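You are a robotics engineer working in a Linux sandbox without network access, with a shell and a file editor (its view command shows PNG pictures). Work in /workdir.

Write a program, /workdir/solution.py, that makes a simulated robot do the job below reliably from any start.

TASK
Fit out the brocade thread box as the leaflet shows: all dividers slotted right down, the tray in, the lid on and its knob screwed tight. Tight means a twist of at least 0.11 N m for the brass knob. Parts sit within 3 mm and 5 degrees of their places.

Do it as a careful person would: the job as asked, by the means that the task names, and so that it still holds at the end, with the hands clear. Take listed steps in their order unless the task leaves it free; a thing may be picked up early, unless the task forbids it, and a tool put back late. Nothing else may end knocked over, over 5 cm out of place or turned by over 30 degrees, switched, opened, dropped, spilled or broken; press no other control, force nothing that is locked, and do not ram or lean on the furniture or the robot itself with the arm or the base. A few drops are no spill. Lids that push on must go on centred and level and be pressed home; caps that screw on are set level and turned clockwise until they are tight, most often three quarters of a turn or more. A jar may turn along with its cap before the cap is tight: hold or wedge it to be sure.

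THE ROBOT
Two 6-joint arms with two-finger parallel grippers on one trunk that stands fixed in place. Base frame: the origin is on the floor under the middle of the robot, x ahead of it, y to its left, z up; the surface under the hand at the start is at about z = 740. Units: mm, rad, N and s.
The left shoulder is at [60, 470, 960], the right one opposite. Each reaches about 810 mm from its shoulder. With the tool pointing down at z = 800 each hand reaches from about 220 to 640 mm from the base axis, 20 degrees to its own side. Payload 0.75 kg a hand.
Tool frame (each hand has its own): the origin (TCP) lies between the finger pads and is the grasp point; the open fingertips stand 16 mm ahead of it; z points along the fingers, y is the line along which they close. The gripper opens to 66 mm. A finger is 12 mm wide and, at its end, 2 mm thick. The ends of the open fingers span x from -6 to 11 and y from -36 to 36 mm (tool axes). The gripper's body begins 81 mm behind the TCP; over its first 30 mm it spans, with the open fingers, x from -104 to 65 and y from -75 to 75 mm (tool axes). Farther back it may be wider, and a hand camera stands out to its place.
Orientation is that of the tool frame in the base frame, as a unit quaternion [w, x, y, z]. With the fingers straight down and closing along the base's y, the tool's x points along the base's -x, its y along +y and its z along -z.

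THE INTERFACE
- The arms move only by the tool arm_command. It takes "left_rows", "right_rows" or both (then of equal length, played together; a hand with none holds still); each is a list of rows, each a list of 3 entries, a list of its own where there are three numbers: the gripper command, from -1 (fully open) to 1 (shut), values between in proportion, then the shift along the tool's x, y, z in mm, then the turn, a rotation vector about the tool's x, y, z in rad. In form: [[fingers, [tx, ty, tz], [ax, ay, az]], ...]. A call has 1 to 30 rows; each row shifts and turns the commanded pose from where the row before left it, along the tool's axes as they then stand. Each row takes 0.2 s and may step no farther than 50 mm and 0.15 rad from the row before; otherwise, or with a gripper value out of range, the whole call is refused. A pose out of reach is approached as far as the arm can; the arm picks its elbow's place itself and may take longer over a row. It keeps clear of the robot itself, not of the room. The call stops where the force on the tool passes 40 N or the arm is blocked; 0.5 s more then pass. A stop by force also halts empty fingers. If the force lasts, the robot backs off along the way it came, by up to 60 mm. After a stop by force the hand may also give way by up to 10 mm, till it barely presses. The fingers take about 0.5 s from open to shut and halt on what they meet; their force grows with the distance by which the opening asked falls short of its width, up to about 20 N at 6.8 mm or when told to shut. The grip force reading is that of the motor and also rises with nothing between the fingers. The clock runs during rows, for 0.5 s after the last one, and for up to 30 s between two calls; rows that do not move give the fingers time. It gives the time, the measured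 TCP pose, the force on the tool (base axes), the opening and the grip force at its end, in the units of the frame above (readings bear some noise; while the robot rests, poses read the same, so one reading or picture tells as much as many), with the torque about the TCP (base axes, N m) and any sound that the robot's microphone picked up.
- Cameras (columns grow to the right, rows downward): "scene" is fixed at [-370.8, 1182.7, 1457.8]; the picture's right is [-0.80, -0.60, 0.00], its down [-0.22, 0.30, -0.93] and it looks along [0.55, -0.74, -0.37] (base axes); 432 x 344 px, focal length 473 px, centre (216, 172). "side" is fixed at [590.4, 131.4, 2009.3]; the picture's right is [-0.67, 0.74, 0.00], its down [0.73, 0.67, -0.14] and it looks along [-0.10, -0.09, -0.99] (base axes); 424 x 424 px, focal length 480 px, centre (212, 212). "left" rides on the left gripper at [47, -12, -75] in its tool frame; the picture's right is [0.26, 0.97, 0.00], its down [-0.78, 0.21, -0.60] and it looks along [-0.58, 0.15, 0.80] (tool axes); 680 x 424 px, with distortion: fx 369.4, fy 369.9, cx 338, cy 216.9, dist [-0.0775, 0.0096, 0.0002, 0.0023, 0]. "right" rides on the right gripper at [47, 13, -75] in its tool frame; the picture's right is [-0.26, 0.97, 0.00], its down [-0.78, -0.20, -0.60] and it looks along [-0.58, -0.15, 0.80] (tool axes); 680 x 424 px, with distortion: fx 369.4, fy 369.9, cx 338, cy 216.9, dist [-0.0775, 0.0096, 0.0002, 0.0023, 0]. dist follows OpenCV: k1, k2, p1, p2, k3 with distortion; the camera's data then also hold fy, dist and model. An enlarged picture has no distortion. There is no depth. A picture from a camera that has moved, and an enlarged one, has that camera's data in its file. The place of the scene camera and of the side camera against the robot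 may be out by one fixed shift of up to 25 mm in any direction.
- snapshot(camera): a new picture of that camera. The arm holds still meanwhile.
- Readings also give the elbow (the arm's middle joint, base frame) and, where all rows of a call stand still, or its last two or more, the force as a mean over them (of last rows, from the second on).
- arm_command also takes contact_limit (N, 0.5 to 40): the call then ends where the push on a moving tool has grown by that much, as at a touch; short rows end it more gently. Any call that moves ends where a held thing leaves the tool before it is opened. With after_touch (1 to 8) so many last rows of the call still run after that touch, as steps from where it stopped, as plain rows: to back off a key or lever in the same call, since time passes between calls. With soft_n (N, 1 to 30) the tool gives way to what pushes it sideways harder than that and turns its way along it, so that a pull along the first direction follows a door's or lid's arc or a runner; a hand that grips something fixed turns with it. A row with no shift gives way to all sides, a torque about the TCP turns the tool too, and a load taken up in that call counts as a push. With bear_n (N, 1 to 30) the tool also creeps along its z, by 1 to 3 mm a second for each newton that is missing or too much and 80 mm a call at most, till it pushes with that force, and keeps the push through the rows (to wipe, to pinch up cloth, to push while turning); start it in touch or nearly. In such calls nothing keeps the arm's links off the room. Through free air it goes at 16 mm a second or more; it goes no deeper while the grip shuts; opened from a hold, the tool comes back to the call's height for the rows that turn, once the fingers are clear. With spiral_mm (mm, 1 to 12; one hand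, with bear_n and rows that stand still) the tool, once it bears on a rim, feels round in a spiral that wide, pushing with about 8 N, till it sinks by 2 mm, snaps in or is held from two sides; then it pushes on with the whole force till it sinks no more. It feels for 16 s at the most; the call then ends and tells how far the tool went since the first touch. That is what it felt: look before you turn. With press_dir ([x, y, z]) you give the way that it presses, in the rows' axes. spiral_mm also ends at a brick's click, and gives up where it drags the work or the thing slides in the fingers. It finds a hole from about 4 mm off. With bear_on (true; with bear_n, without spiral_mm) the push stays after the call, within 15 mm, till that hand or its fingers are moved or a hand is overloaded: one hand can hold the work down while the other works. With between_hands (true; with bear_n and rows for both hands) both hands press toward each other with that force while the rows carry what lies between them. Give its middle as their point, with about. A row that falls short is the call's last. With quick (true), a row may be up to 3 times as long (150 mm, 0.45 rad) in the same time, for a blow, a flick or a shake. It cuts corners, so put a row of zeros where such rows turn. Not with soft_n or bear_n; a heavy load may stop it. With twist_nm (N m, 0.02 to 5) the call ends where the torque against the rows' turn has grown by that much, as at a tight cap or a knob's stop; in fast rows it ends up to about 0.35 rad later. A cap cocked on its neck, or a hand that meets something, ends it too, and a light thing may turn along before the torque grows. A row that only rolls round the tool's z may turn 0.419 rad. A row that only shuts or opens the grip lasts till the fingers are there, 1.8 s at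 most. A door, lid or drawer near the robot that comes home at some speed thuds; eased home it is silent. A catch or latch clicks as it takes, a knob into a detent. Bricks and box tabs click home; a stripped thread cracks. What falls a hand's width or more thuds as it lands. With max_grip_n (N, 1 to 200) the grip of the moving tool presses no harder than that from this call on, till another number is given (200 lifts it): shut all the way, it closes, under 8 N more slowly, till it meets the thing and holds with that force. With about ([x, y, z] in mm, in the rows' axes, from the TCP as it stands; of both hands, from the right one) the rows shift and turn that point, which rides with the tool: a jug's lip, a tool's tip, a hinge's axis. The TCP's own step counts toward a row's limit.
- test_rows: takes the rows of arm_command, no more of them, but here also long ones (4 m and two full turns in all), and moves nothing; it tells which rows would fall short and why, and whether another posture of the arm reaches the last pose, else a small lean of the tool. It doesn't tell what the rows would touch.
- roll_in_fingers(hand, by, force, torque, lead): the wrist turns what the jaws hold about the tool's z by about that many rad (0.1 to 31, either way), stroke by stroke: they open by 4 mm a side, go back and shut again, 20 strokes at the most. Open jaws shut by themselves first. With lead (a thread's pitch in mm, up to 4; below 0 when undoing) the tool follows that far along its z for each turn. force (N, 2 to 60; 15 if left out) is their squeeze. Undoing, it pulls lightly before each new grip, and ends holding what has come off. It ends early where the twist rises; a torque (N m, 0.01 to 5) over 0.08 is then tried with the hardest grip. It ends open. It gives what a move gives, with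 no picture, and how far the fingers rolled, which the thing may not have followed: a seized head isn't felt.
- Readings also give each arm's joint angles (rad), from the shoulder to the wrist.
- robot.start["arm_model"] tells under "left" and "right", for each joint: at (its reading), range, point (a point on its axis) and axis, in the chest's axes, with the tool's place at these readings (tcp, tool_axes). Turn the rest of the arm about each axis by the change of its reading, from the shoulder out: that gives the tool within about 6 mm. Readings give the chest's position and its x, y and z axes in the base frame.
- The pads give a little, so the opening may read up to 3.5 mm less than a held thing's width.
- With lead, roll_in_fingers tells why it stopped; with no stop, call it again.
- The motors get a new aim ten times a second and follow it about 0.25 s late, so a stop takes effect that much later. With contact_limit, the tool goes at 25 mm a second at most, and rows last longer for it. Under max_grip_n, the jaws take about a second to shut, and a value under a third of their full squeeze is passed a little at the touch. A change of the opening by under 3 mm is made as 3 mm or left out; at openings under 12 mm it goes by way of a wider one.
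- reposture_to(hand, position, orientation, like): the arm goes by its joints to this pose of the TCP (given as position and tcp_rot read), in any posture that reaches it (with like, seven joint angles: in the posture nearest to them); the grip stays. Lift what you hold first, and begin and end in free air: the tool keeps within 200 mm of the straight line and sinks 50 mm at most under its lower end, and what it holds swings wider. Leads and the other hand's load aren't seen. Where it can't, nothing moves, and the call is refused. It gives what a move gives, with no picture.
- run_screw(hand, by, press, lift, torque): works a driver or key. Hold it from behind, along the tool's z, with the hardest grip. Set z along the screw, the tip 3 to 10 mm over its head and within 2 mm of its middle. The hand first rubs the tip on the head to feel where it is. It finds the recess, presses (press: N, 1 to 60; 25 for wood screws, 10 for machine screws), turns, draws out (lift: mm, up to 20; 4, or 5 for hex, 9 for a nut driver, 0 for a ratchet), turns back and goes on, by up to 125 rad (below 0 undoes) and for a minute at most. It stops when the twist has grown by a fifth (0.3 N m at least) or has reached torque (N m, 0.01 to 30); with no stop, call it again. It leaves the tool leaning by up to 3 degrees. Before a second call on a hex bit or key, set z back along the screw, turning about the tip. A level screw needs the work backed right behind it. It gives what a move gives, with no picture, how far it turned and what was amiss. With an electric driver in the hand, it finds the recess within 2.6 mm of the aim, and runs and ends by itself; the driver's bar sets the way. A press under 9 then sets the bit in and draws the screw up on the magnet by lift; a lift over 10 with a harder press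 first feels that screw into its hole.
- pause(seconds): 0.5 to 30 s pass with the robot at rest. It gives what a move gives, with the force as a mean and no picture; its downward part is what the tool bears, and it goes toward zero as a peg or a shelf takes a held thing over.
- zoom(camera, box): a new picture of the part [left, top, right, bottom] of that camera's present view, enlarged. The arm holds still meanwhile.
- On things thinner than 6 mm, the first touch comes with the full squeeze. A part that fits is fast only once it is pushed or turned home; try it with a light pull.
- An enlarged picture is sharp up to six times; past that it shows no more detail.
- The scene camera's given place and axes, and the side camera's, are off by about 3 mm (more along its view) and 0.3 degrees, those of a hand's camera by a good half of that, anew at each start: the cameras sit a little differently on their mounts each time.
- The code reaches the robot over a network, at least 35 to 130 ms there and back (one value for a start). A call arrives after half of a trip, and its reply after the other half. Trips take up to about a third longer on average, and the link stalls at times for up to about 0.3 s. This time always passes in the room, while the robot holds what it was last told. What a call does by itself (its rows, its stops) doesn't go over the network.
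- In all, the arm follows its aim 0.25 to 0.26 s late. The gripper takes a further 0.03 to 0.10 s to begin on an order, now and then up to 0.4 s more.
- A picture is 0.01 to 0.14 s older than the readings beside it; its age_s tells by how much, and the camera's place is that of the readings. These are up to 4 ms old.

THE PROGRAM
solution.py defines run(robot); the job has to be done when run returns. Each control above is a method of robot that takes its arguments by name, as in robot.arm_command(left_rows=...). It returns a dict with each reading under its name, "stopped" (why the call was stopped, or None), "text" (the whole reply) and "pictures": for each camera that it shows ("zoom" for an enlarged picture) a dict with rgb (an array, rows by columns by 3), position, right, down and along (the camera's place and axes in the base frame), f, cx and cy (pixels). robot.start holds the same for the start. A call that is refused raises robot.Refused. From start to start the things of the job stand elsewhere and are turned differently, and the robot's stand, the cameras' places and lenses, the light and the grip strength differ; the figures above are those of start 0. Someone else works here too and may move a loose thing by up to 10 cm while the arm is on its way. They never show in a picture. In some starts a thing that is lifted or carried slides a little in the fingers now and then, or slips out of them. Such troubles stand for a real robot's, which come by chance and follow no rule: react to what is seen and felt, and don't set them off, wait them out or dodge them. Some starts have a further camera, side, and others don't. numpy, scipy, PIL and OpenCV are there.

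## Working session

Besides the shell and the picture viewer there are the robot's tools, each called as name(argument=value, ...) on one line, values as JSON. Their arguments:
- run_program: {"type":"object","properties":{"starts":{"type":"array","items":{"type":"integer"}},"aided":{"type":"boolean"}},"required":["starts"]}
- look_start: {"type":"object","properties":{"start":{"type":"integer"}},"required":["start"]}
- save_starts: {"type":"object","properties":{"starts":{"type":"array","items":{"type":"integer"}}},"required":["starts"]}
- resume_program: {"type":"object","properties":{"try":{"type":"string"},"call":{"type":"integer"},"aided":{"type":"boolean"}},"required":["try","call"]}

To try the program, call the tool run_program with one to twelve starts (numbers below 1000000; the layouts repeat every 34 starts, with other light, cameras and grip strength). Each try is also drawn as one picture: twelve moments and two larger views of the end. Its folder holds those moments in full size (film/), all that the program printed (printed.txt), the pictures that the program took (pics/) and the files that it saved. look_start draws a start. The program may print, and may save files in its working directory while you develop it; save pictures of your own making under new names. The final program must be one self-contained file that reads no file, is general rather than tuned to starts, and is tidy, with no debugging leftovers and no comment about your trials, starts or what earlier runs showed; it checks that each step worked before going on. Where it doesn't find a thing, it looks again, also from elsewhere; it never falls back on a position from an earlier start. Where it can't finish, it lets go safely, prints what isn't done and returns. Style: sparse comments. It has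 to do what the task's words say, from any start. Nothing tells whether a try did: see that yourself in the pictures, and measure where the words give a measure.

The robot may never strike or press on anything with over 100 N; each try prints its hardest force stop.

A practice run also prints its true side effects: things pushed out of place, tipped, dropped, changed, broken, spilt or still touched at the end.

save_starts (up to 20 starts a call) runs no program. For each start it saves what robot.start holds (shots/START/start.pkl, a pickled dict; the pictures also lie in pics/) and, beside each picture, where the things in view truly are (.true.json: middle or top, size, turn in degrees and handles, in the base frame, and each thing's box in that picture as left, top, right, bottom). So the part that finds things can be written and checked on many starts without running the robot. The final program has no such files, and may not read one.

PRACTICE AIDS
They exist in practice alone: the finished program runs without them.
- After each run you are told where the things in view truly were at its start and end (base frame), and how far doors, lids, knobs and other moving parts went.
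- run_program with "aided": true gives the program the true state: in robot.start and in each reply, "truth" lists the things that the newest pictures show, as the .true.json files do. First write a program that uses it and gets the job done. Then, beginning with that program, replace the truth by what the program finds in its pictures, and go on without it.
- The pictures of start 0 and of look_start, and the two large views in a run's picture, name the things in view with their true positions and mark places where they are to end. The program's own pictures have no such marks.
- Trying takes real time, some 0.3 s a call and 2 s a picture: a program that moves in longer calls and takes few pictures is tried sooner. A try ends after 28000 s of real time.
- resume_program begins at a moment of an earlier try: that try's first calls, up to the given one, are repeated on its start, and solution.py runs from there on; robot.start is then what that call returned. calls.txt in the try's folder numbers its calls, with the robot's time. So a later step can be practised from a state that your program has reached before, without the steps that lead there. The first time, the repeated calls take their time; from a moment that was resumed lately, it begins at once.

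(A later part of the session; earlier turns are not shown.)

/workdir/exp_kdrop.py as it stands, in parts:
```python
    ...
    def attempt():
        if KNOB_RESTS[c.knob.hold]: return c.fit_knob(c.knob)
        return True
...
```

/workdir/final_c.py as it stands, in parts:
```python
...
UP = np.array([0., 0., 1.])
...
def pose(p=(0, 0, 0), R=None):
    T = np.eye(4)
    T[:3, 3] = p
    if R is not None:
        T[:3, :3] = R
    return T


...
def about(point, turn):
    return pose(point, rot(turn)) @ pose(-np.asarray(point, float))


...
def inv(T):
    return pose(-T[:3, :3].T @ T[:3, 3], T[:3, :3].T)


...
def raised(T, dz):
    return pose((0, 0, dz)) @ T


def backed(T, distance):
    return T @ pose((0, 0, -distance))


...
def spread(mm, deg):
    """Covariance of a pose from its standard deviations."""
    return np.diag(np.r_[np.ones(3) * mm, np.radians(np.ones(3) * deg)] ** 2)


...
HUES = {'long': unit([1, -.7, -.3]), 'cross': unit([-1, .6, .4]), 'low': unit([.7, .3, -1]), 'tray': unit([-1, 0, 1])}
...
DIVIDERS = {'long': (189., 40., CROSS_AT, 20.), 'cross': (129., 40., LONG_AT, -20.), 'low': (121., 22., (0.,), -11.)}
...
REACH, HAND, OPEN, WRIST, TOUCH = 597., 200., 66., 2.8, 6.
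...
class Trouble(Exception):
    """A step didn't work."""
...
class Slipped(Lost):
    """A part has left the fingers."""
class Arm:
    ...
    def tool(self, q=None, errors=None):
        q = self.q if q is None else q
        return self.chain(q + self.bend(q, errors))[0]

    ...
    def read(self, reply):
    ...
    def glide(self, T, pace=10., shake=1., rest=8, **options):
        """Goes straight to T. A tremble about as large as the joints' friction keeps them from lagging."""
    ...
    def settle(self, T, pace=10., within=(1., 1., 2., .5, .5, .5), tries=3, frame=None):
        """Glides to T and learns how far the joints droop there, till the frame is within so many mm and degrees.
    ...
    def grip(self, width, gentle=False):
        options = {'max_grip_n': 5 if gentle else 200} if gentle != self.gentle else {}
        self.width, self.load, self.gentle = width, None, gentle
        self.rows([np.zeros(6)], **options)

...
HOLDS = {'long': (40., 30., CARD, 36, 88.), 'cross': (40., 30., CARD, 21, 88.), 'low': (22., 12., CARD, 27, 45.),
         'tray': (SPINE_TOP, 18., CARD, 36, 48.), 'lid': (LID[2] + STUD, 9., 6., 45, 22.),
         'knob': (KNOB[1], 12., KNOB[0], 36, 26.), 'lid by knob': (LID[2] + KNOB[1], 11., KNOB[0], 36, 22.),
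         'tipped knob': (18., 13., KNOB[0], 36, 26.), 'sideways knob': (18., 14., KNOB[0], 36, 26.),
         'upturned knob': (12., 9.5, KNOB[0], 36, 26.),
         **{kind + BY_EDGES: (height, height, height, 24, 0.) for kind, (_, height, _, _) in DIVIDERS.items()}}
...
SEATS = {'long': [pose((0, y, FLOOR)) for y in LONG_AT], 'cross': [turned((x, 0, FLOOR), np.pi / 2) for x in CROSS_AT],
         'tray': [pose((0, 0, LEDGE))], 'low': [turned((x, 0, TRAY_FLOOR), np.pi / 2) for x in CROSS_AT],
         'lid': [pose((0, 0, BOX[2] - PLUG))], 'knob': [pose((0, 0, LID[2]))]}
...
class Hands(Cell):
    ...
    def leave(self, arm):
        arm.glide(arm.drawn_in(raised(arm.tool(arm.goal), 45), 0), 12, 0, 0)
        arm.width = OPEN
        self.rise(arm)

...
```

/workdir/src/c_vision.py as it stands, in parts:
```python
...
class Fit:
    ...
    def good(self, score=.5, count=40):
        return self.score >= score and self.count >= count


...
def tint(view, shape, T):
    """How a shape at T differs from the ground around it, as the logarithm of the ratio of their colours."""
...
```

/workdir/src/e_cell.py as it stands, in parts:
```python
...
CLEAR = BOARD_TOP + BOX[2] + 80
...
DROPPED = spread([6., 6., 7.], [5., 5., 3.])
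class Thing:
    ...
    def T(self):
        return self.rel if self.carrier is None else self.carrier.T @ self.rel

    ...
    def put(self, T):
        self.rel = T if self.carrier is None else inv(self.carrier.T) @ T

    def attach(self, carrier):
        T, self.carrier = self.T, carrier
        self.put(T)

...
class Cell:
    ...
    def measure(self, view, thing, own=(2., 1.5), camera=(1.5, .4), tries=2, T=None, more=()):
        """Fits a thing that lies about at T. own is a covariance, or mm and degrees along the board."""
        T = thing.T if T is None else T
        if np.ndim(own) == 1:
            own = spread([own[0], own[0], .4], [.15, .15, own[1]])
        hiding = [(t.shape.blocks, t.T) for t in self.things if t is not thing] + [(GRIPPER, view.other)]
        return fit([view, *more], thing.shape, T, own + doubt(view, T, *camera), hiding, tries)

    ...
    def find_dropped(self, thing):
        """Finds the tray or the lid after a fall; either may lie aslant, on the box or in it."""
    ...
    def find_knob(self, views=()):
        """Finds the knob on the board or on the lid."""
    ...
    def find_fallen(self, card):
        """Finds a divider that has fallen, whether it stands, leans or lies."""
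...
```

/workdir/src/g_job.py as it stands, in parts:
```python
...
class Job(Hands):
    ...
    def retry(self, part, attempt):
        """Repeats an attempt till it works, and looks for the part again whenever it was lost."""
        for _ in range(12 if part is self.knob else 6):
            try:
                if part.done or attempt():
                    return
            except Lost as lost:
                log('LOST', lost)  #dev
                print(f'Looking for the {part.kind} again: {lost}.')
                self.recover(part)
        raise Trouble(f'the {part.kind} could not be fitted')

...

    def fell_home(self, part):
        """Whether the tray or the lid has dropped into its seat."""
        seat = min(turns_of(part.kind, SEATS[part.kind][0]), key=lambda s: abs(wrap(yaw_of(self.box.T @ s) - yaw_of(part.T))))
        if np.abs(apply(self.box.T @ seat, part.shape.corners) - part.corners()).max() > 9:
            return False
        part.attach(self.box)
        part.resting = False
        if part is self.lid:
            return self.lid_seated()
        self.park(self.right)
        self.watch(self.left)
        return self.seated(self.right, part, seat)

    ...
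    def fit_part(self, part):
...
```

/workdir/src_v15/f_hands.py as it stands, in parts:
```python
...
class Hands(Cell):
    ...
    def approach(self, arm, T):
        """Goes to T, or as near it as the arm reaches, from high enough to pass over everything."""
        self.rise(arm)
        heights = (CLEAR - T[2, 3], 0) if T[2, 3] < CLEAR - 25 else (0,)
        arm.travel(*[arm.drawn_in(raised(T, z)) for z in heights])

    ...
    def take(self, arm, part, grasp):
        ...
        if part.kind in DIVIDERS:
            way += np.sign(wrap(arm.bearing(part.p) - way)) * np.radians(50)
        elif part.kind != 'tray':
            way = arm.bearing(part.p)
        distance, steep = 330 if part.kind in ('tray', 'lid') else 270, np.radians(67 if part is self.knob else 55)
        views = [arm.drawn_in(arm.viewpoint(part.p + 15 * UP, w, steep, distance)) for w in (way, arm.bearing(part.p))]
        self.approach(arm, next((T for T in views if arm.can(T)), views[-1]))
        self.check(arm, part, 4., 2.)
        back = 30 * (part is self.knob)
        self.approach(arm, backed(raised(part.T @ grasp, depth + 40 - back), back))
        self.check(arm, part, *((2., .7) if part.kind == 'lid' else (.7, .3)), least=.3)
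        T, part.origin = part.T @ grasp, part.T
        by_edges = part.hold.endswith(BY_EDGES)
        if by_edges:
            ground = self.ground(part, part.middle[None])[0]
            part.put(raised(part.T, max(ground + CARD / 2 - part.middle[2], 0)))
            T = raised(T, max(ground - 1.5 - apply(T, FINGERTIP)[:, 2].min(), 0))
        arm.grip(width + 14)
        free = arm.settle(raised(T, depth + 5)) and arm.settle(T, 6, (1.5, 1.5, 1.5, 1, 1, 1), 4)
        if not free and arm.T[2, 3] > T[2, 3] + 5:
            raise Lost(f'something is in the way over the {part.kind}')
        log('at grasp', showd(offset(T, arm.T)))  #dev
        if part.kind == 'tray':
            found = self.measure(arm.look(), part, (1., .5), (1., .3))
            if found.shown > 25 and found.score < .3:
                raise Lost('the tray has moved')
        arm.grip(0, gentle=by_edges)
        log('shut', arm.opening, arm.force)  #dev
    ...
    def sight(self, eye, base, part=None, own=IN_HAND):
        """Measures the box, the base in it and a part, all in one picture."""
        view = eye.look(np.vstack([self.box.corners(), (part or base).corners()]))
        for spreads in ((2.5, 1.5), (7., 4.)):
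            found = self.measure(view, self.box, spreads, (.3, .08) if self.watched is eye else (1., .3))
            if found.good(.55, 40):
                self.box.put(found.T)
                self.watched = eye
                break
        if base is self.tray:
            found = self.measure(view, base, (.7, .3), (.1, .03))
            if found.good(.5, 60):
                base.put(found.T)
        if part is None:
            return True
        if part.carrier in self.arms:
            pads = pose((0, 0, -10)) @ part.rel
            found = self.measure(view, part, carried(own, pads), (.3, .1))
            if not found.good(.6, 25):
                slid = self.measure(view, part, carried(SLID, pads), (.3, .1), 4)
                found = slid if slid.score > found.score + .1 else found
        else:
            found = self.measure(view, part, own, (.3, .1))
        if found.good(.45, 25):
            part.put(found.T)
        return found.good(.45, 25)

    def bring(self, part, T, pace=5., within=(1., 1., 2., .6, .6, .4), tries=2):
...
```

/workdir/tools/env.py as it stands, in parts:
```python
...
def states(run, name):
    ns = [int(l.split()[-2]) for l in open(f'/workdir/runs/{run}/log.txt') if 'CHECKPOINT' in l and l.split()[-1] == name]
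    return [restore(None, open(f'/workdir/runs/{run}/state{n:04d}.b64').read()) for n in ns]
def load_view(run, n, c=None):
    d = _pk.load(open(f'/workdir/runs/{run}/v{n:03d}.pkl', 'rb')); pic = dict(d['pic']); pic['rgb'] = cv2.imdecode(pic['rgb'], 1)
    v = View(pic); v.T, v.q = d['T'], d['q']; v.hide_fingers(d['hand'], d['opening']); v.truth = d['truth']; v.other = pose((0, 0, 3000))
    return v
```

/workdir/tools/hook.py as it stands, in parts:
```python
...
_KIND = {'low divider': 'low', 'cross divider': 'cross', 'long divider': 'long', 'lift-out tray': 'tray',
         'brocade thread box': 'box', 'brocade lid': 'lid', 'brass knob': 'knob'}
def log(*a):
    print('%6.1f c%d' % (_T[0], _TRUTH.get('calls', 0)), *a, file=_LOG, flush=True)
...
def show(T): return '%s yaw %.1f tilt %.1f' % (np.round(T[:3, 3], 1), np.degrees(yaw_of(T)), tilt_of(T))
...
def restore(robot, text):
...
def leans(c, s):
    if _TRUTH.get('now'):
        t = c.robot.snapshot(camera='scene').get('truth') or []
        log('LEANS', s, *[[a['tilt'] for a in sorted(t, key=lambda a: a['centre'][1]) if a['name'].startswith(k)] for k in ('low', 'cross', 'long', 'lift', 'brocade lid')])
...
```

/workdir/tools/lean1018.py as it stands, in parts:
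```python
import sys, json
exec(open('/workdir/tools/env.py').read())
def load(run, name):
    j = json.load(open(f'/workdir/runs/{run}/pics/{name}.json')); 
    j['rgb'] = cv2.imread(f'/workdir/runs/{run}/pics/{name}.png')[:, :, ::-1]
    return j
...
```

```bash
cd /workdir && python3 - <<'E'
import re
p='src/g_job.py'; s=open(p).read()
old=s[s.index("        for _ in range(12 if part is self.knob else 6):"):s.index("    def fell_home")]
new='''        lost = False
        for _ in range(12 if part is self.knob else 7):
            try:
                if lost and self.recover(part) or attempt():
                    return
                lost = False
            except Lost as trouble:
                log('LOST', trouble)  #dev
                print(f'Looking for the {part.kind} again: {trouble}.')
                lost = True
        raise Trouble(f'the {part.kind} could not be fitted')

    def recover(self, part):
        """Finds a lost part; true if it turns out to be fitted."""
        if part.carrier is not self.rack:
            part.attach(self.rack)
        for arm in self.arms:
            if arm.T[2, 3] < CLEAR - 20:
                arm.grip(HOLDS[part.hold][2] + 14)
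                self.leave(arm)
            arm.width = OPEN
        if part.kind in DIVIDERS:
            part.hold = part.kind
            self.find_fallen(part)
        elif part is self.knob:
            self.find_knob()
        else:
            self.find_dropped(part)
            part.done = self.fell_home(part)
        return part.done

'''
s=s.replace(old,new)
open(p,'w').write(s)
E
grep -h "SEATED? tray\|fit v[0-9]* tray" runs/079_start178/log.txt | tail -12; ls runs | tail -40; ls runs/098_start1021 runs/079_start178 | head -60 | grep -v "^v[0-9]"
```

```text
 757.6 c393   fit v077 tray 0.51/185/298 [357.7   6.4 841.9] yaw 72.9 tilt 8.0 step [0.3 0.4 0.1] [-0.1  0.2 -0.2] true [357.0, 8.0] 830.0 -106.0 8
 757.6 c393   fit v077 tray 0.51/186/298 [357.5   6.5 842.1] yaw 72.9 tilt 8.0 step [0.4 0.5 0.2] [-0.   0.1 -0.1] true [357.0, 8.0] 830.0 -106.0 8
 781.8 c401   fit v078 tray 0.49/173/282 [350.5   4.3 815.6] yaw 73.1 tilt 0.1 step [0.7 1.3 0.7] [0.2 0.4 0.1] true [353.0, 5.0] 817.0 -106.0 0
 781.8 c401   fit v078 tray 0.49/174/282 [350.4   4.4 815.7] yaw 73.1 tilt 0.1 step [0.8 1.4 0.8] [0.2 0.3 0.1] true [353.0, 5.0] 817.0 -106.0 0
 790.5 c407   fit v079 tray 0.49/176/317 [349.8   3.6 788.4] yaw 73.5 tilt 0.5 step [-0.6 -0.4 -0.2] [-0.4 -0.2  0.2] true [352.0, 5.0] 790.0 -106.0 0
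 790.5 c407 SEATED? tray True [-0.91 -0.82 -0.87] [-0.33  0.09  0.46]
 835.3 c429   fit v082 tray 0.39/140/314 [349.8   2.3 788.9] yaw 73.2 tilt 0.4 step [0.6 0.1 0.3] [-0.1 -0.   0. ] true [351.0, 5.0] 790.0 -106.0 0
 862.7 c445   fit v083 tray 0.55/218/365 [350.6   1.7 788.8] yaw 73.2 tilt 0.4 step [ 0.4 -0.7  0.2] [-0. -0.  0.] true [352.0, 4.0] 790.0 -106.0 0
 898.9 c464   fit v086 tray 0.43/129/267 [349.9   2.3 788.7] yaw 73.2 tilt 0.3 step [ 0.2  0.1 -0. ] [-0.  0. -0.] true [352.0, 4.0] 790.0 -106.0 0
 936.4 c484   fit v087 tray 0.54/191/327 [350.    1.8 788.5] yaw 73.2 tilt 0.3 step [-0.2 -0.2 -0.2] [-0.  0. -0.] true [352.0, 4.0] 790.0 -106.0 0
 973.7 c503   fit v090 tray 0.39/60/137 [350.3   1.7 788.5] yaw 73.1 tilt 0.3 step [ 0.  -0.1 -0.1] [ 0.  -0.  -0.1] true [352.0, 4.0] 790.0 -106.0 0
1000.8 c519   fit v091 tray 0.48/109/196 [350.6   1.5 788.5] yaw 73.1 tilt 0.3 step [ 0.1 -0.5 -0.1] [ 0.  -0.  -0.1] true [352.0, 3.0] 790.0 -106.0 0
080_start194
080_start195
080_start196
080_start197
081_start189
082_start1010
082_start1011
082_start1012
082_start1013
082_start1014
082_start1015
082_start1016
082_start1017
082_start1018
082_start1019
083_start1017
084_start1017
085_start1017
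086_start1017
087_start1017
088_start1017
089_start1017
090_start1017
091_start1017
092_start1017
093_start1017
094_start1010
095_start1016
096_start1018
097_start178
098_start1020
098_start1021
098_start1022
098_start1023
098_start1024
098_start1025
098_start1026
098_start1027
098_start1028
098_start1029
runs/079_start178:
calls.txt
film
film.png
joints.pkl
log.txt
pics
printed.txt
solution.py
state0096.b64
state0191.b64
state0227.b64
state0260.b64
state0296.b64
state0330.b64
state0368.b64
state0407.b64
state0445.b64
state0484.b64
state0519.b64
state0564.b64
state0742.b64
```

```bash
cd /workdir && for d in $(ls -d runs/0[5-9]*); do [ -f $d/log.txt ] && grep -B1 -h "SEATED? tray" $d/log.txt | grep "fit v" | awk -v d=$d '{printf "%s %s  ", d, $6}' ; done | tr -s ' ' | fold -w 200; echo; cat tools/env.py | head -50
```

```text
runs/061_start160 0.50/177/311 runs/065_start164 0.48/177/326 runs/065_start165 0.49/191/330 runs/065_start166 0.50/179/319 runs/065_start167 0.46/183/344 runs/065_start168 0.48/171/317 runs/065_start
169 0.50/191/342 runs/065_start170 0.52/191/327 runs/065_start171 0.43/156/319 runs/065_start171 0.60/283/419 runs/065_start172 0.52/186/316 runs/065_start173 0.50/178/327 runs/065_start174 0.48/181/3
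45 runs/065_start175 0.44/176/346 runs/065_start175 0.51/225/405 runs/079_start177 0.54/200/330 runs/079_start178 0.49/176/317 runs/079_start179 0.47/191/355 runs/079_start180 0.47/184/355 runs/079_st
art181 0.55/201/326 runs/079_start182 0.48/176/326 runs/079_start184 0.45/183/347 runs/079_start184 0.51/224/396 runs/079_start185 0.43/175/341 runs/079_start185 0.45/181/362 runs/079_start185 0.46/18
5/366 runs/079_start186 0.51/181/316 runs/079_start187 0.52/182/319 runs/080_start176 0.46/180/347 runs/080_start183 0.46/176/341 runs/080_start188 0.48/171/312 runs/080_start190 0.52/181/319 runs/080
_start191 0.53/188/316 runs/080_start192 0.51/180/315 runs/080_start193 0.58/226/356 runs/080_start194 0.52/183/319 runs/080_start195 0.45/179/346 runs/080_start195 0.42/178/380 runs/080_start195 0.46
/174/347 runs/080_start196 0.52/188/326 runs/080_start197 0.50/185/324 
import os, glob
os.makedirs('/tmp/envrun', exist_ok=True); os.chdir('/tmp/envrun')
exec(''.join(open(f).read() for f in sorted(glob.glob('/workdir/src/[a-g]_*.py'))) + open('/workdir/tools/hook.py').read())
def states(run, name):
    ns = [int(l.split()[-2]) for l in open(f'/workdir/runs/{run}/log.txt') if 'CHECKPOINT' in l and l.split()[-1] == name]
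    return [restore(None, open(f'/workdir/runs/{run}/state{n:04d}.b64').read()) for n in ns]
def load_view(run, n, c=None):
    d = _pk.load(open(f'/workdir/runs/{run}/v{n:03d}.pkl', 'rb')); pic = dict(d['pic']); pic['rgb'] = cv2.imdecode(pic['rgb'], 1)
    v = View(pic); v.T, v.q = d['T'], d['q']; v.hide_fingers(d['hand'], d['opening']); v.truth = d['truth']; v.other = pose((0, 0, 3000))
    return v
```

```bash
cd /workdir && cat > tools/tray_false.py <<'E'
import sys
exec(open('/workdir/tools/env.py').read())
near, wide = spread([1, 1, 3], [1, 1, 2]), spread([3, 3, 12], [7, 7, 3])
for run in sorted(os.path.basename(d) for d in glob.glob('/workdir/runs/079_*') + glob.glob('/workdir/runs/080_*')):
    L = open(f'/workdir/runs/{run}/log.txt').read().split('\n')
    try: c = states(run, 'tray')[0]; c2 = states(run, 'low')[0]
    except Exception as e: continue
    out = []
    for kind, cell in (('cross', c), ('tray', c2)):
        i = [i for i, l in enumerate(L) if f'SEATED? {kind}' in l][-1]
        n = int(L[i - 1].split()[3][1:])
        v = load_view(run, n)
        b = cell.measure(v, cell.box, (2.5, 1.5), (.3, .08)); cell.box.put(b.T)
        for own in (near, wide, DROPPED):
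            f = cell.measure(v, cell.tray, own, (.3, .1), T=cell.box.T @ SEATS['tray'][0])
            out.append('%.2f/%d' % (f.score, f.count))
        out.append('tint %.2f |' % (tint(v, cell.tray.shape, cell.box.T @ SEATS['tray'][0]) @ HUES['tray']))
    print(run, *out)
E
python3 tools/tray_false.py
```

```text
079_start177 0.13/69 0.31/169 0.31/179 tint 0.12 | 0.54/200 0.51/197 0.54/200 tint 0.61 |
079_start178 0.19/117 0.23/117 0.21/108 tint 0.02 | 0.51/189 0.51/189 0.49/189 tint 0.54 |
079_start179 0.13/54 0.22/125 0.23/127 tint 0.17 | 0.47/192 0.45/176 0.50/185 tint 0.54 |
079_start180 0.10/51 0.19/107 0.28/122 tint 0.13 | 0.47/182 0.47/187 0.52/184 tint 0.55 |
079_start181 0.11/61 0.17/89 0.28/119 tint 0.18 | 0.55/204 0.55/204 0.55/205 tint 0.53 |
079_start182 0.17/94 0.20/108 0.27/127 tint 0.08 | 0.49/183 0.50/187 0.50/188 tint 0.56 |
079_start184 0.24/119 0.31/184 0.38/222 tint -0.04 | 0.51/221 0.51/212 0.51/213 tint 0.60 |
079_start185 0.18/75 0.25/123 0.34/195 tint -0.04 | 0.44/175 0.45/180 0.46/182 tint 0.62 |
079_start186 0.24/121 0.17/86 0.25/159 tint 0.04 | 0.53/193 0.53/193 0.53/193 tint 0.58 |
079_start187 0.09/37 0.21/111 0.23/122 tint 0.06 | 0.53/192 0.50/192 0.52/192 tint 0.60 |
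080_start176 0.21/135 0.25/137 0.25/142 tint 0.02 | 0.46/185 0.44/164 0.45/165 tint 0.53 |
080_start183 0.10/43 0.25/143 0.22/117 tint -0.02 | 0.47/187 0.46/169 0.46/169 tint 0.55 |
080_start188 0.22/117 0.25/142 0.26/140 tint -0.05 | 0.50/186 0.50/184 0.50/183 tint 0.52 |
080_start190 0.22/106 0.21/99 0.24/139 tint 0.01 | 0.53/189 0.48/173 0.54/192 tint 0.60 |
080_start191 0.18/103 0.21/111 0.20/115 tint 0.00 | 0.55/200 0.55/199 0.55/200 tint 0.55 |
080_start192 0.22/119 0.26/141 0.27/158 tint 0.05 | 0.53/192 0.53/192 0.53/192 tint 0.56 |
080_start193 0.11/54 0.17/95 0.19/82 tint 0.12 | 0.58/225 0.58/225 0.58/225 tint 0.59 |
080_start194 0.11/45 0.25/132 0.19/76 tint 0.02 | 0.53/192 0.54/192 0.54/195 tint 0.57 |
080_start195 0.17/80 0.24/143 0.25/163 tint -0.05 | 0.43/179 0.46/174 0.46/176 tint 0.60 |
080_start196 0.18/113 0.21/121 0.23/97 tint 0.03 | 0.52/190 0.52/188 0.44/146 tint 0.60 |
080_start197 0.12/65 0.21/99 0.28/122 tint 0.06 | 0.51/189 0.50/188 0.51/190 tint 0.56 |
```

```bash
cd /workdir && python3 - <<'E'
p='src/f_hands.py'; s=open(p).read()
s=s.replace('''        if found.good(.45, 25):
            part.put(found.T)
        return found.good(.45, 25)
''','''        seen = found.good(.36 if part is self.tray else .45, 25)
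        if seen:
            part.put(found.T)
        return seen
''')
s=s.replace('''        back = 30 * (part is self.knob)
        self.approach(arm, backed(raised(part.T @ grasp, depth + 40 - back), back))
''','''        back, up = 30 * (part is self.knob), part.T[:3, 2] if part in (self.tray, self.lid) else UP
        self.approach(arm, backed(pose((depth + 40 - back) * up) @ part.T @ grasp, back))
''')
s=s.replace('''        free = arm.settle(raised(T, depth + 5)) and arm.settle(T, 6, (1.5, 1.5, 1.5, 1, 1, 1), 4)
''','''        free = arm.settle(pose((depth + 5) * up) @ T) and arm.settle(T, 6, (1.5, 1.5, 1.5, 1, 1, 1), 4)
''')
open(p,'w').write(s)
E
cat > exp_fall.py <<'E'
def fall(c, part, shift, yaw=0., z=None):
    def hover(arm, p, T):
        del c.hover
        U = pose((*shift, 0)) @ about(T[:3, 3], np.radians(yaw) * UP) @ T
        if z is not None: U = raised(U, z - U[2, 3])
        c.approach(arm, U @ inv(p.rel))
        log('DROP AT', show(p.T), 'box', show(c.box.T))
        w = arm.load
        arm.grip(w + 8)
        arm.glide(raised(arm.tool(arm.goal), 30), 25, 0, 0)
        arm.grip(0)
        raise Slipped('let go on purpose')
    c.hover = hover
def truth(c, s):
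    t = c.robot.snapshot(camera='scene').get('truth') or []
    log('TRUTH', s, [(a['name'][-6:], a['centre'], a['tilt'], a['yaw']) for a in t if _KIND.get(a['name']) in ('lid', 'tray', 'box')])
def main(robot):
    c = restore(robot, STATE)
    for t in c.things: t.__dict__.setdefault('last_grasp', None)
    part = getattr(c, PART)
    for shift, yaw, z in CASES:
        log('######## CASE', shift, yaw, z)
        fall(c, part, c.box.T[:2, :2] @ shift, yaw, z)
        part.done = False
        c.retry(part, lambda: c.fit_part(part))
        truth(c, 'after')
        leans(c, 'after')
E
cat > /tmp/e1.py <<'E'
PART = 'lid'
CASES = [((0, 0), 0, None), ((25, 20), 20, None), ((0, -85), 0, None), ((125, 0), 10, None)]
E
cat exp_fall.py /tmp/e1.py > /tmp/e.py && ./mk.sh /tmp/e.py runs/079_start178/state0519.b64 && tail -30 runs/079_start178/printed.txt | cut -c1-220
```

```text
All parts are fitted and the knob is tight.
```

resume_program(try="079_start178", call=519, aided=true)

```text
start 178: the program ran to its end; ended at 1322 s after 141 calls; force stops 0; side effects: none; picture: runs/099_start178/film.png
truly, at the start (base frame, mm): low divider middle [415.0, 200.0, 757.0], turned -90.0 degrees; cross divider middle [455.0, 200.0, 766.0], turned -90.0 degrees; low divider middle [495.0, 200.0, 757.0], turned -90.0 degrees; cross divider middle [535.0, 200.0, 766.0], turned -90.0 degrees; long divider middle [575.0, 200.0, 766.0], turned -90.0 degrees; low divider middle [615.0, 200.0, 757.0], turned -90.0 degrees; cross divider middle [655.0, 200.0, 766.0], turned -90.0 degrees; long divider middle [695.0, 200.0, 766.0], turned -90.0 degrees; lift-out tray middle [465.0, -320.0, 759.0], turned -87.0 degrees; brocade lid middle [645.0, -320.0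, 768.0], turned -92.0 degrees; brass knob middle [371.0, -111.0, 755.0], turned 158.0 degrees; brocade thread box middle [575.0, -60.0, 785.0], turned -90.0 degrees; cartonnage board middle [555.0, -60.0, 749.0], turned -90.0 degrees
truly, at the end (base frame, mm): low divider middle [339.0, -45.0, 804.0], turned -15.0 degrees; low divider middle [352.0, 0.0, 805.0], turned -15.0 degrees; low divider middle [364.0, 45.0, 805.0], turned -15.0 degrees; lift-out tray middle [352.0, 0.0, 803.0], turned -106.0 degrees; brocade lid middle [341.0, 31.0, 834.0], turned -86.0 degrees; brass knob middle [351.0, -162.0, 755.0], turned 155.0 degrees
Looking for the lid again: let go on purpose.
EXC Trouble('the lid was not found again')
```

```bash
cd /workdir && grep -v "settle\|  fit" runs/099_start178/log.txt | cut -c1-260; grep "  fit" runs/099_start178/log.txt | cut -c1-200 | sed -n 1,70p; cat tools/mont.py
```

```text
   0.0 c519 ######## CASE (0, 0) 0 None
   0.0 c519 ===== lid right cost 3.7 lean 9
1035.3 c535 at grasp [-0.1 -0.1 -1.7] [ 0.2 -0.3 -0.1]
1036.3 c536 shut 5.1 [4.1 0.4 4.2]
1039.0 c537 lift 5.1 [5.  1.5 8.1] [-0.4  1.   0. ] [-2.6 -1.7 -2.4]
1044.1 c539 DROP AT [348.4   1.  905.8] yaw 73.5 tilt 2.1 box [349.3   1.5 744.5] yaw 73.2 tilt 0.3
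1045.4 c540 TEXT arm_command heard: thud
1073.9 c554 LID? [ 1.6 -2.2] [349.2   3.3 744.8] yaw 73.0 tilt 0.0 [349.7   0.4 745.9] yaw 73.6 tilt 0.0
1073.9 c555 TRUTH after [('t tray', [353.0, 3.0, 803.0], 0, -106.0), ('de lid', [353.0, 3.0, 828.0], 0, -106.0), ('ad box', [352.0, 4.0, 785.0], 0, -106.0)]
1073.9 c556 LEANS after [0, 3, 6] [] [] [0] [0]
1073.9 c556 ######## CASE (25, 20) 20 None
1073.9 c556 ===== lid right cost 0.0 lean 9
1099.8 c569 at grasp [-1.1  0.1 -1.2] [-0.1 -0.1 -0. ]
1100.7 c570 shut 5.1 [-0.8 -0.8  0.2]
1103.5 c571 lift 5.1 [ 2.  -0.5  6.6] [0.1 0.3 0.1] [ 2.3  3.7 -1.6]
1106.4 c573 DROP AT [337.6  30.  922.8] yaw 92.9 tilt 0.5 box [349.5   1.9 745.3] yaw 73.3 tilt 0.0
1107.3 c574 TEXT arm_command heard: thud
1109.4 c576 LOST let go on purpose
1117.1 c580 DROPPED? 98 None
1129.2 c584 DROPPED? 99 None
1136.9 c587 DROPPED? 100 [422.9 148.8 836.7] yaw -100.0 tilt 40.6
1158.6 c598 DROPPED? 103 None
1169.0 c602 DROPPED? 104 None
1176.8 c605 DROPPED? 105 None
1184.7 c608 DROPPED? 106 None
1193.0 c611 DROPPED? 107 None
1205.7 c615 DROPPED? 108 None
1213.2 c618 DROPPED? 109 None
1221.0 c621 DROPPED? 110 None
1231.8 c625 DROPPED? 111 None
1240.0 c628 DROPPED? 112 None
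1247.7 c631 DROPPED? 113 None
1256.7 c634 DROPPED? 114 None
1270.1 c638 DROPPED? 115 None
1277.6 c641 DROPPED? 116 None
1285.1 c644 DROPPED? 117 None
1296.1 c648 DROPPED? 118 None
1303.6 c651 DROPPED? 119 [338.8  18.  822.8] yaw 74.0 tilt 1.5
1321.6 c660 DROPPED? 122 None
1321.6 c660 Traceback (most recent call last):
  File "solution.py", line 2554, in run
    try: main(Spy(robot))
         ~~~~^^^^^^^^^^^^
  File "solution.py", line 2548, in main
    c.retry(part, lambda: c.fit_part(part))
    ~~~~~~~^^^^^^^^^^^^^^^^^^^^^^^^^^^^^^^^
  File "solution.py", line 2134, in retry
    if lost and self.recover(part) or attempt():
                ~~~~~~~~~~~~^^^^^^
  File "solution.py", line 2158, in recover
    self.find_dropped(part)
    ~~~~~~~~~~~~~~~~~^^^^^^
  File "solution.py", line 1183, in find_dropped
    raise Trouble(f'the {thing.kind} was not found again')
<run_path>.Trouble: the lid was not found again

1010.9 c524   fit v092 lid 0.77/79/120 [ 603.8 -272.5  760.4] yaw 94.3 tilt 0.2 step [ 2.5 -1.3  3.1] [-0.2 -0.2  0.9] true [609.0, -268.0] 758.0 -85.0 0
1015.1 c527   fit v093 lid 0.88/62/63 [ 603.4 -272.8  759. ] yaw 94.1 tilt 0.0 step [-0.9  2.6  1.6] [-0.  -0.  -0.1] true [609.0, -268.0] 758.0 -85.0 0
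1060.5 c549   fit v094 box 0.86/58/60 [349.3   3.  744.8] yaw 73.0 tilt 0.2 step [1.5 0.5 0.2] [ 0.  -0.1 -0.1] true [352.0, 4.0] 746.0 -106.0 0
1060.5 c549   fit v094 lid 0.66/56/121 [349.3   3.3 817.5] yaw 73.1 tilt 0.2 step [ 0.  -0.1  0.8] [ 0.3 -0.3  0. ] true [353.0, 3.0] 818.0 -106.0 0
1073.9 c554   fit v095 box 0.85/59/67 [349.6   0.3 745.9] yaw 73.6 tilt 0.1 step [-2.6 -1.1  1.1] [ 0.1 -0.   0.5] true [352.0, 4.0] 746.0 -106.0 0
1073.9 c554   fit v095 lid 0.65/85/136 [350.7  -0.1 814.9] yaw 73.4 tilt 0.5 step [-0.2 -1.1 -2.9] [-0.1  0.4 -0.2] true [353.0, 3.0] 818.0 -106.0 0
1083.9 c561   fit v096 lid 0.71/91/132 [350.5   2.5 817.5] yaw 73.2 tilt 0.6 step [ 0.9 -0.9  0.2] [-0.4  0.4 -0.1] true [353.0, 3.0] 818.0 -106.0 0
1087.5 c564   fit v097 lid 0.85/54/58 [350.5   2.1 816.4] yaw 73.0 tilt 0.7 step [-0.4 -0.  -1.1] [ 0.1  0.1 -0.1] true [353.0, 3.0] 818.0 -106.0 0
1117.1 c580   fit v098 lid 0.55/44/105 [348.8  10.4 814.6] yaw 70.3 tilt 5.3 step [ 8.   3.1 -2.7] [ 4.7  2.5 -3.2] true [341.0, 31.0] 824.0 -86.0 0
1117.1 c580   fit v098 lid 0.26/32/140 [ 615.2 -218.   747.6] yaw 96.1 tilt 0.3 step [ 1.5 -5.3  2.3] [-0.3 -0.1  0.1] true [341.0, 31.0] 824.0 -86.0 0
1117.1 c580   fit v098 lid 0.25/25/129 [ 603.4 -117.9  746.3] yaw 96.4 tilt 0.6 step [ 1.7 -3.6  1. ] [-0.4  0.4  0.4] true [341.0, 31.0] 824.0 -86.0 0
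1117.1 c580   fit v098 lid 0.24/27/137 [ 560.7 -148.2  746.8] yaw 6.9 tilt 3.9 step [-10.1  -7.2   1.5] [-3.8 -0.8  0.8] true [341.0, 31.0] 824.0 -86.0 0
1117.1 c580   fit v098 lid 0.33/34/140 [ 594.4 -223.6  733.3] yaw 86.5 tilt 11.4 step [ -5.2  15.1 -12. ] [8.  8.1 1.9] true [341.0, 31.0] 824.0 -86.0 0
1117.1 c580   fit v098 lid 0.43/41/130 [ 696.4 -149.7  742.4] yaw 177.7 tilt 4.3 step [ -5.3 -10.9  -2.9] [ 4.3 -0.1  3.7] true [341.0, 31.0] 824.0 -86.0 0
1117.1 c580   fit v098 lid 0.30/28/136 [ 594.5 -123.9  744.1] yaw 85.0 tilt 9.7 step [-4.5  5.1 -1.2] [ 9.7 -0.   1. ] true [341.0, 31.0] 824.0 -86.0 0
1117.1 c580   fit v098 lid 0.64/46/71 [359.6 -90.3 732.7] yaw 6.7 tilt 11.3 step [  1.7  19.6 -12.6] [10.4 -4.4  1.1] true [341.0, 31.0] 824.0 -86.0 0
1117.1 c580   fit v098 lid 0.46/49/140 [ 702.3 -254.6  740.3] yaw 0.6 tilt 2.4 step [ 2.3  5.4 -5. ] [-2.1 -1.3  0.6] true [341.0, 31.0] 824.0 -86.0 0
1117.1 c580   fit v098 lid 0.44/52/140 [334.8  30.7 829.2] yaw 93.7 tilt 1.7 step [0.7 5.2 5.8] [-0.9 -1.4  3.7] true [341.0, 31.0] 824.0 -86.0 0
1117.1 c580   fit v098 lid 0.56/65/140 [339.5  17.1 822. ] yaw 72.8 tilt 1.0 step [ 6.6  2.7 -1.3] [0.7 0.8 0.8] true [341.0, 31.0] 824.0 -86.0 0
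1117.1 c580   fit v098 lid 0.39/46/118 [303.2   0.4 823. ] yaw -3.6 tilt 17.4 step [-6.8  0.4 -0.4] [ -8.4 -15.3  -4.7] true [341.0, 31.0] 824.0 -86.0 0
1117.1 c580   fit v098 lid 0.58/70/137 [328.6  16.1 830.6] yaw 78.4 tilt 9.1 step [-3.  -8.9  7.3] [-6.  -6.8 -5.9] true [341.0, 31.0] 824.0 -86.0 0
1117.1 c580   fit v098 lid 0.52/47/116 [298.8  -8.1 819.8] yaw 165.6 tilt 4.6 step [ 1.6 -1.6 -3.5] [-3.6  2.8 -2.3] true [341.0, 31.0] 824.0 -86.0 0
1117.1 c580   fit v098 lid 0.53/55/121 [272.6  -3.5 819.4] yaw 177.1 tilt 17.2 step [ 8.1 -5.7 -3.9] [-4.6 16.6  3.6] true [341.0, 31.0] 824.0 -86.0 0
1117.1 c580   fit v098 lid 0.27/41/140 [325.7  23.  823.9] yaw 101.0 tilt 4.8 step [-5.9  5.7  0.6] [-4.7 -0.1 -1. ] true [341.0, 31.0] 824.0 -86.0 0
1117.1 c580   fit v098 lid 0.32/40/138 [313.1  39.1 825. ] yaw 159.4 tilt 3.3 step [-7.3  8.7  1.7] [ 2.9 -1.6  3.4] true [341.0, 31.0] 824.0 -86.0 0
1117.1 c580   fit v098 lid 0.33/46/140 [323.9 107.  840.6] yaw -99.9 tilt 46.9 step [ 0.4 -7.7 -4. ] [-9.4  4.4 -4.1] true [341.0, 31.0] 824.0 -86.0 0
1117.1 c580   fit v098 lid 0.16/42/140 [ 338.6 -150.3  812.6] yaw -80.0 tilt 35.5 step [0.8 0.2 2.6] [ 0.3  1.7 -0.2] true [341.0, 31.0] 824.0 -86.0 0
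1117.1 c580   fit v098 lid 0.64/60/119 [231.5   6.2 845. ] yaw -93.3 tilt 51.3 step [-1.4  1.7 -3.2] [-2.3 -4.4  1.6] true [341.0, 31.0] 824.0 -86.0 0
1117.1 c580   fit v098 lid 0.64/55/114 [231.  -11.9 822.5] yaw -92.4 tilt 45.5 step [5.1 3.5 4.9] [-0.6  4.4  1.7] true [341.0, 31.0] 824.0 -86.0 0
1117.1 c580   fit v098 lid 0.16/29/128 [ 333.9 -149.9  826.1] yaw -80.1 tilt 42.7 step [-0.6  0.3 -2.3] [-2.9  1.1  1.7] true [341.0, 31.0] 824.0 -86.0 0
1117.1 c580   fit v098 lid 0.33/48/139 [324.6 105.2 838.4] yaw -100.2 tilt 47.2 step [ 1.2 -6.1 -6.5] [-15.5  -2.5  -6.3] true [341.0, 31.0] 824.0 -86.0 0
1117.1 c580   fit v098 lid 0.34/41/119 [265.6  38.7 847.4] yaw -160.3 tilt 45.2 step [-3.2 14.3 -8.3] [-10.2  -4.3   2.4] true [341.0, 31.0] 824.0 -86.0 0
1117.1 c580   fit v098 lid 0.45/61/123 [381.2 130.8 822.7] yaw 178.9 tilt 46.6 step [ 0.7 -2.1 -7.4] [-3.5 -5.2  3.4] true [341.0, 31.0] 824.0 -86.0 0
1117.1 c580   fit v098 lid 0.63/59/119 [256.4  14.9 816.6] yaw -166.3 tilt 41.3 step [-1.  -0.1 -4.9] [11.7 -6.7  4.2] true [341.0, 31.0] 824.0 -86.0 0
1117.1 c580   fit v098 lid 0.60/45/106 [242.8  31.9 804.2] yaw -90.9 tilt 21.9 step [-6.9  5.2  7. ] [-11.1   5.3  -1.9] true [341.0, 31.0] 824.0 -86.0 0
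1129.2 c584   fit v099 lid 0.33/38/68 [341.4   3.  818.1] yaw 73.4 tilt 3.8 step [-1.2  8.1  0.7] [-3.8  0.2  0.1] true [341.0, 31.0] 824.0 -86.0 0
1129.2 c584   fit v099 lid 0.23/22/135 [579.7 104.9 750.2] yaw 96.1 tilt 2.9 step [ 4.9 -0.2  4.9] [-0.1 -2.9  0.1] true [341.0, 31.0] 824.0 -86.0 0
1129.2 c584   fit v099 lid 0.04/5/65 [207.5 327.7 738.2] yaw 111.9 tilt 0.7 step [ 3.  12.3 -1.2] [ 0.5 -0.4 -2.1] true [341.0, 31.0] 824.0 -86.0 0
1129.2 c584   fit v099 lid 0.04/6/64 [197.1 342.6 731.8] yaw 110.4 tilt 5.1 step [-1.5 14.8 -7.6] [ 2.7 -4.4 -3.5] true [341.0, 31.0] 824.0 -86.0 0
1129.2 c584   fit v099 lid 0.30/23/100 [543.8 129.2 752.7] yaw 5.2 tilt 4.4 step [-5.2  9.7  7.4] [ 4.2 -1.3 -0.7] true [341.0, 31.0] 824.0 -86.0 0
1129.2 c584   fit v099 lid 0.29/26/128 [576.6 106.7 749.7] yaw 104.7 tilt 9.9 step [7.4 1.2 4.4] [ 9.6 -2.5 -3.1] true [341.0, 31.0] 824.0 -86.0 0
1129.2 c584   fit v099 lid 0.35/25/99 [540.2 130.5 751.2] yaw 14.5 tilt 9.3 step [-6.1 13.   5.9] [ 3.8  8.5 -3.7] true [341.0, 31.0] 824.0 -86.0 0
1129.2 c584   fit v099 lid 0.35/25/91 [536.6 142.9 740.8] yaw 8.0 tilt 2.2 step [-13.    4.2  -4.5] [-1.   1.9  2. ] true [341.0, 31.0] 824.0 -86.0 0
1129.2 c584   fit v099 lid 0.23/16/94 [555.  185.8 742.6] yaw 98.7 tilt 3.4 step [ 7.4 14.3 -2.7] [ 2.6 -2.1  2.7] true [341.0, 31.0] 824.0 -86.0 0
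1129.2 c584   fit v099 lid 0.47/36/66 [338.   -4.9 824.8] yaw 73.4 tilt 0.9 step [-5.2  0.9  1.5] [ 0.9 -0.2 -4.6] true [341.0, 31.0] 824.0 -86.0 0
1129.2 c584   fit v099 lid 0.38/28/67 [316.6  27.5 829.3] yaw 164.2 tilt 6.5 step [ 4.9 -6.7  6. ] [-3.6 -5.4 -4. ] true [341.0, 31.0] 824.0 -86.0 0
1129.2 c584   fit v099 lid 0.57/45/65 [338.7  31.6 825.1] yaw 93.0 tilt 0.7 step [1.6 1.3 1.7] [-0.7 -0.   3. ] true [341.0, 31.0] 824.0 -86.0 0
1129.2 c584   fit v099 lid 0.47/36/67 [334.3 -16.7 825.3] yaw 73.2 tilt 3.4 step [1.4 6.4 2. ] [3.4 0.1 1.2] true [341.0, 31.0] 824.0 -86.0 0
1129.2 c584   fit v099 lid 0.38/32/67 [355.8  37.2 819.6] yaw 73.4 tilt 17.0 step [ 8.3 -4.2 -3.8] [-17.   -0.2  -4.7] true [341.0, 31.0] 824.0 -86.0 0
1129.2 c584   fit v099 lid 0.26/21/72 [306.9  15.  824.3] yaw 121.0 tilt 4.0 step [5.9 0.2 0.9] [-1.8  3.6  1. ] true [341.0, 31.0] 824.0 -86.0 0
1129.2 c584   fit v099 lid 0.52/39/63 [340.4  15.1 834.2] yaw 91.6 tilt 6.6 step [15.1 -0.4 10.9] [-1.7 -6.4  1.5] true [341.0, 31.0] 824.0 -86.0 0
1129.2 c584   fit v099 lid 0.45/24/40 [297.2 -38.5 815.8] yaw 161.7 tilt 6.6 step [ 9.5 12.1 -7.5] [ 4.7 -4.6 -0.2] true [341.0, 31.0] 824.0 -86.0 0
1129.2 c584   fit v099 lid 0.23/25/140 [582.7  70.8 781.8] yaw 105.9 tilt 18.7 step [ 5.5 -1.8  8.1] [-3.7 -4.4  2. ] true [341.0, 31.0] 824.0 -86.0 0
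1129.2 c584   fit v099 lid 0.41/36/124 [552.7 102.1 784.5] yaw 27.8 tilt 25.5 step [-2.8  8.3  0. ] [ 0.6  5.8 -0.1] true [341.0, 31.0] 824.0 -86.0 0
1129.2 c584   fit v099 lid 0.22/16/52 [359.8 132.1 828.1] yaw -103.5 tilt 49.0 step [-0.4 -0.1  5.3] [-3.8 -6.2 -0.1] true [341.0, 31.0] 824.0 -86.0 0
1129.2 c584   fit v099 lid 0.30/28/129 [569.8 102.6 787.4] yaw 22.5 tilt 19.7 step [1.2 7.2 9.7] [ 3.9 -1.4 -0.2] true [341.0, 31.0] 824.0 -86.0 0
1129.2 c584   fit v099 lid 0.41/37/127 [560.3 105.6 784.2] yaw 29.5 tilt 26.0 step [1.2 2.1 3.8] [ 2.6  5.5 -3.4] true [341.0, 31.0] 824.0 -86.0 0
1129.2 c584   fit v099 lid 0.40/36/126 [573.4 118.8 777.6] yaw 28.8 tilt 24.4 step [-1.6  6.8  2.3] [0.8 4.4 0.4] true [341.0, 31.0] 824.0 -86.0 0
1129.2 c584   fit v099 lid 0.28/25/126 [561.8  95.7 790.8] yaw 19.2 tilt 18.3 step [-0.8 10.8  9.1] [ 3.4 -3.5  2.2] true [341.0, 31.0] 824.0 -86.0 0
1129.2 c584   fit v099 lid 0.52/21/58 [362.7 128.2 826. ] yaw -105.6 tilt 49.6 step [-1.1 -0.7 10.2] [ 4.2 -4.9 -0.1] true [341.0, 31.0] 824.0 -86.0 0
1129.2 c584   fit v099 lid 0.77/18/26 [363.2 127.3 812.3] yaw 88.6 tilt 42.7 step [-0.1 -0.  -0.2] [-2.8 -1.4  0.2] true [341.0, 31.0] 824.0 -86.0 0
1129.2 c584   fit v099 lid 0.69/64/85 [402.8 109.7 846.9] yaw 153.4 tilt 47.7 step [-0.9  1.   8.8] [-7.9 -3.3 -0.2] true [341.0, 31.0] 824.0 -86.0 0
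1136.9 c587   fit v100 lid 0.62/60/78 [341.8  12.3 825.9] yaw 74.6 tilt 4.5 step [ 7.8 10.4  8.6] [-0.3 -4.4  1.3] true [341.0, 31.0] 824.0 -86.0 0
1136.9 c587   fit v100 lid 0.47/46/119 [544.9 136.4 748.6] yaw 12.8 tilt 6.2 step [-3.6  7.3  3.2] [-0.3  6.2  0.9] true [341.0, 31.0] 824.0 -86.0 0
1136.9 c587   fit v100 lid 0.50/42/106 [531.9 206.7 746.7] yaw 14.4 tilt 7.9 step [-6.5  8.2  1.3] [4.5 6.5 2.1] true [341.0, 31.0] 824.0 -86.0 0
1136.9 c587   fit v100 lid 0.39/42/130 [558.6 184.1 741.9] yaw 100.3 tilt 4.7 step [ 6.4 10.3 -3.5] [ 2.9 -3.7 -1.6] true [341.0, 31.0] 824.0 -86.0 0
1136.9 c587   fit v100 lid 0.34/37/137 [567.1 107.9 745.1] yaw 100.7 tilt 4.2 step [10.4 10.9 -0.2] [ 3.5 -2.3 -1.2] true [341.0, 31.0] 824.0 -86.0 0
1136.9 c587   fit v100 lid 0.37/35/114 [550.6 126.1 754.4] yaw 1.4 tilt 5.2 step [0.6 6.1 9.1] [ 3.2 -4.1  1.6] true [341.0, 31.0] 824.0 -86.0 0
1136.9 c587   fit v100 lid 0.51/37/87 [518.9 211.8 744.5] yaw 6.2 tilt 1.4 step [-21.1  11.8  -0.9] [1.4 0.2 6.2] true [341.0, 31.0] 824.0 -86.0 0
1136.9 c587   fit v100 lid 0.50/42/114 [534.5 206.4 750.5] yaw 20.9 tilt 11.1 step [-2.5  8.1  5.1] [ 2.7 10.7 -3.3] true [341.0, 31.0] 824.0 -86.0 0
import sys,cv2,numpy as np
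out=sys.argv[1]; cols=int(sys.argv[2]); sc=float(sys.argv[3]); fs=sys.argv[4:]
ims=[]
for f in fs:
    im=cv2.imread(f)
    im=cv2.resize(im,None,fx=sc,fy=sc,interpolation=cv2.INTER_AREA if sc<1 else cv2.INTER_CUBIC)
    cv2.putText(im,f.split('/')[-1][:-4],(2,12),0,0.45,(0,255,255),1)
    ims.append(im)
h=max(i.shape[0] for i in ims); w=max(i.shape[1] for i in ims)
ims=[np.pad(i,((0,h-i.shape[0]),(0,w-i.shape[1]),(0,0))) for i in ims]
while len(ims)%cols: ims.append(np.zeros_like(ims[0]))
cv2.imwrite(out,np.vstack([np.hstack(ims[r:r+cols]) for r in range(0,len(ims),cols)]))
```

```bash
cd /workdir && python3 - <<'E'
import pickle,cv2
for n in (98,99,100,101,102,119):
    d=pickle.load(open(f'runs/099_start178/v{n:03d}.pkl','rb')); cv2.imwrite(f'/tmp/r{n}.png', cv2.imdecode(d['pic']['rgb'],1)[:,:,::-1])
E
python3 tools/mont.py /tmp/m.png 2 1 /tmp/r98.png /tmp/r99.png /tmp/r100.png /tmp/r101.png /tmp/r102.png /tmp/r119.png; sed -n 270,345p src/c_vision.py
```

```text
    log = np.log(view.smooth + 4)
    return (log[..., :2].mean(2) - log[..., 2]) * (view.hidden == 0)


def brass_spots(view):
    """The pixels at which a wide view looks most like brass, likeliest first."""
    yellow = cv2.GaussianBlur(np.clip(yellowness(view), .6, 1.7), (0, 0), 2.5)
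    y, x = np.nonzero((yellow == cv2.dilate(yellow, np.ones((25, 25), np.uint8))) & (yellow > 1.15))
    return np.c_[x, y][np.argsort(-yellow[y, x])]


def brass_patches(view, p):
    """The brass nearest to a knob at p in a close view, with glints filled in and thin parts taken off; scant, then ample."""
    def outlines(mask):
        return cv2.findContours(cv2.morphologyEx(mask, cv2.MORPH_CLOSE, disc), cv2.RETR_EXTERNAL, cv2.CHAIN_APPROX_NONE)[0]

    def filled(shapes):
        return cv2.drawContours(np.zeros_like(view.hidden), shapes, -1, 1, -1)
    n = int(7 * view.f[0] / np.linalg.norm(view.T[:3, 3] - p)) | 1
    disc, aim = cv2.getStructuringElement(cv2.MORPH_ELLIPSE, (n, n)), view.project(p + KNOB[1] / 2 * UP).tolist()
    red = view.smooth[..., 0]
    for least in (np.interp(red, (15, 45), (.95, 1.15)), .85):
        found = outlines(cv2.medianBlur(np.uint8(yellowness(view) > least), 7))
        found = sorted(found, key=lambda o: cv2.pointPolygonTest(o, aim, True) + cv2.contourArea(o) ** .5)[-1:]
        glints = filled([cv2.convexHull(o) for o in found]) & (red > 220)
        yield cv2.morphologyEx(filled(outlines(filled(found) | glints)), cv2.MORPH_OPEN, disc)


def cover(view, patch, T, tilt):
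    """How well a knob at that tilt covers a patch once its level frame T is moved onto it, and that frame."""
    def figure():
        mask = np.zeros_like(patch)
        for piece in KNOB_BODY:
            cv2.fillConvexPoly(mask, cv2.convexHull(np.int32(view.project(apply(T @ toppled(tilt), piece)).round())), 1)
        return mask
    for _ in range(2):
        moments = [cv2.moments(mask, True) for mask in (figure(), patch)]
        if not all(m['m00'] for m in moments):
            return 0., T
        a, b = view.on_plane([(m['m10'] / m['m00'], m['m01'] / m['m00']) for m in moments], T[2, 3] + KNOB[1] / 2)
        T = pose(b - a) @ T
    mask = figure()
    return (mask & patch).sum() / (mask | patch).sum(), T


def match_knob(views, T, rest, turns):
    """How well a knob that rests that way near T covers the brass in the views at the best of the turns, and its pose."""
    patches, tilt, options = [list(brass_patches(view, T[:3, 3])) for view in views], KNOB_RESTS[rest], []
    for turn in np.radians(turns if tilt % 180 else [0]):
        fits = [max((cover(view, patch, T @ turned((0, 0, 0), turn), tilt) for patch in both), key=lambda f: f[0])
                for view, both in zip(views, patches)]
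        options.append([np.mean(values, 0) for values in zip(*fits)])
    return max(options, key=lambda o: o[0])


def bore(view, p):
    """How much darker than all around it the darkest hole near p is, as the logarithm of their ratio."""
    spots = p + np.array([(x, y, 0) for x, y in product(range(-4, 5), repeat=2)])
    uv = view.project(spots[:, None, None] + np.array([1.5 * SPOKES, 5.2 * SPOKES]))
    x, y = np.clip(np.rint(uv), 0, [view.w - 1, view.h - 1]).astype(int).transpose(3, 2, 1, 0)
    hole, around = np.log(view.smooth[y, x, 0] + 8).transpose(1, 0, 2)
    return (around.min(0) - hole.max(0)).max()


def slotted(view, kind, T):
    """How much a divider at T differs in colour from its own face where its slots should be."""
    _, height, slots, depth = DIVIDERS[kind]
    P = np.array([(x, 0, height * (depth > 0) - depth * s) for x in slots for s in np.linspace(.3, .8, 6)])
    uv = view.project(apply(T, [P, P + (8, 0, 0), P - (8, 0, 0)]))
    x, y = np.clip(np.rint(uv), 0, [view.w - 1, view.h - 1]).astype(int).transpose(2, 0, 1)
    slot, *beside = np.log(view.smooth[y, x] + 8)
    return np.linalg.norm(slot - beside, axis=2).min(0).mean()
```

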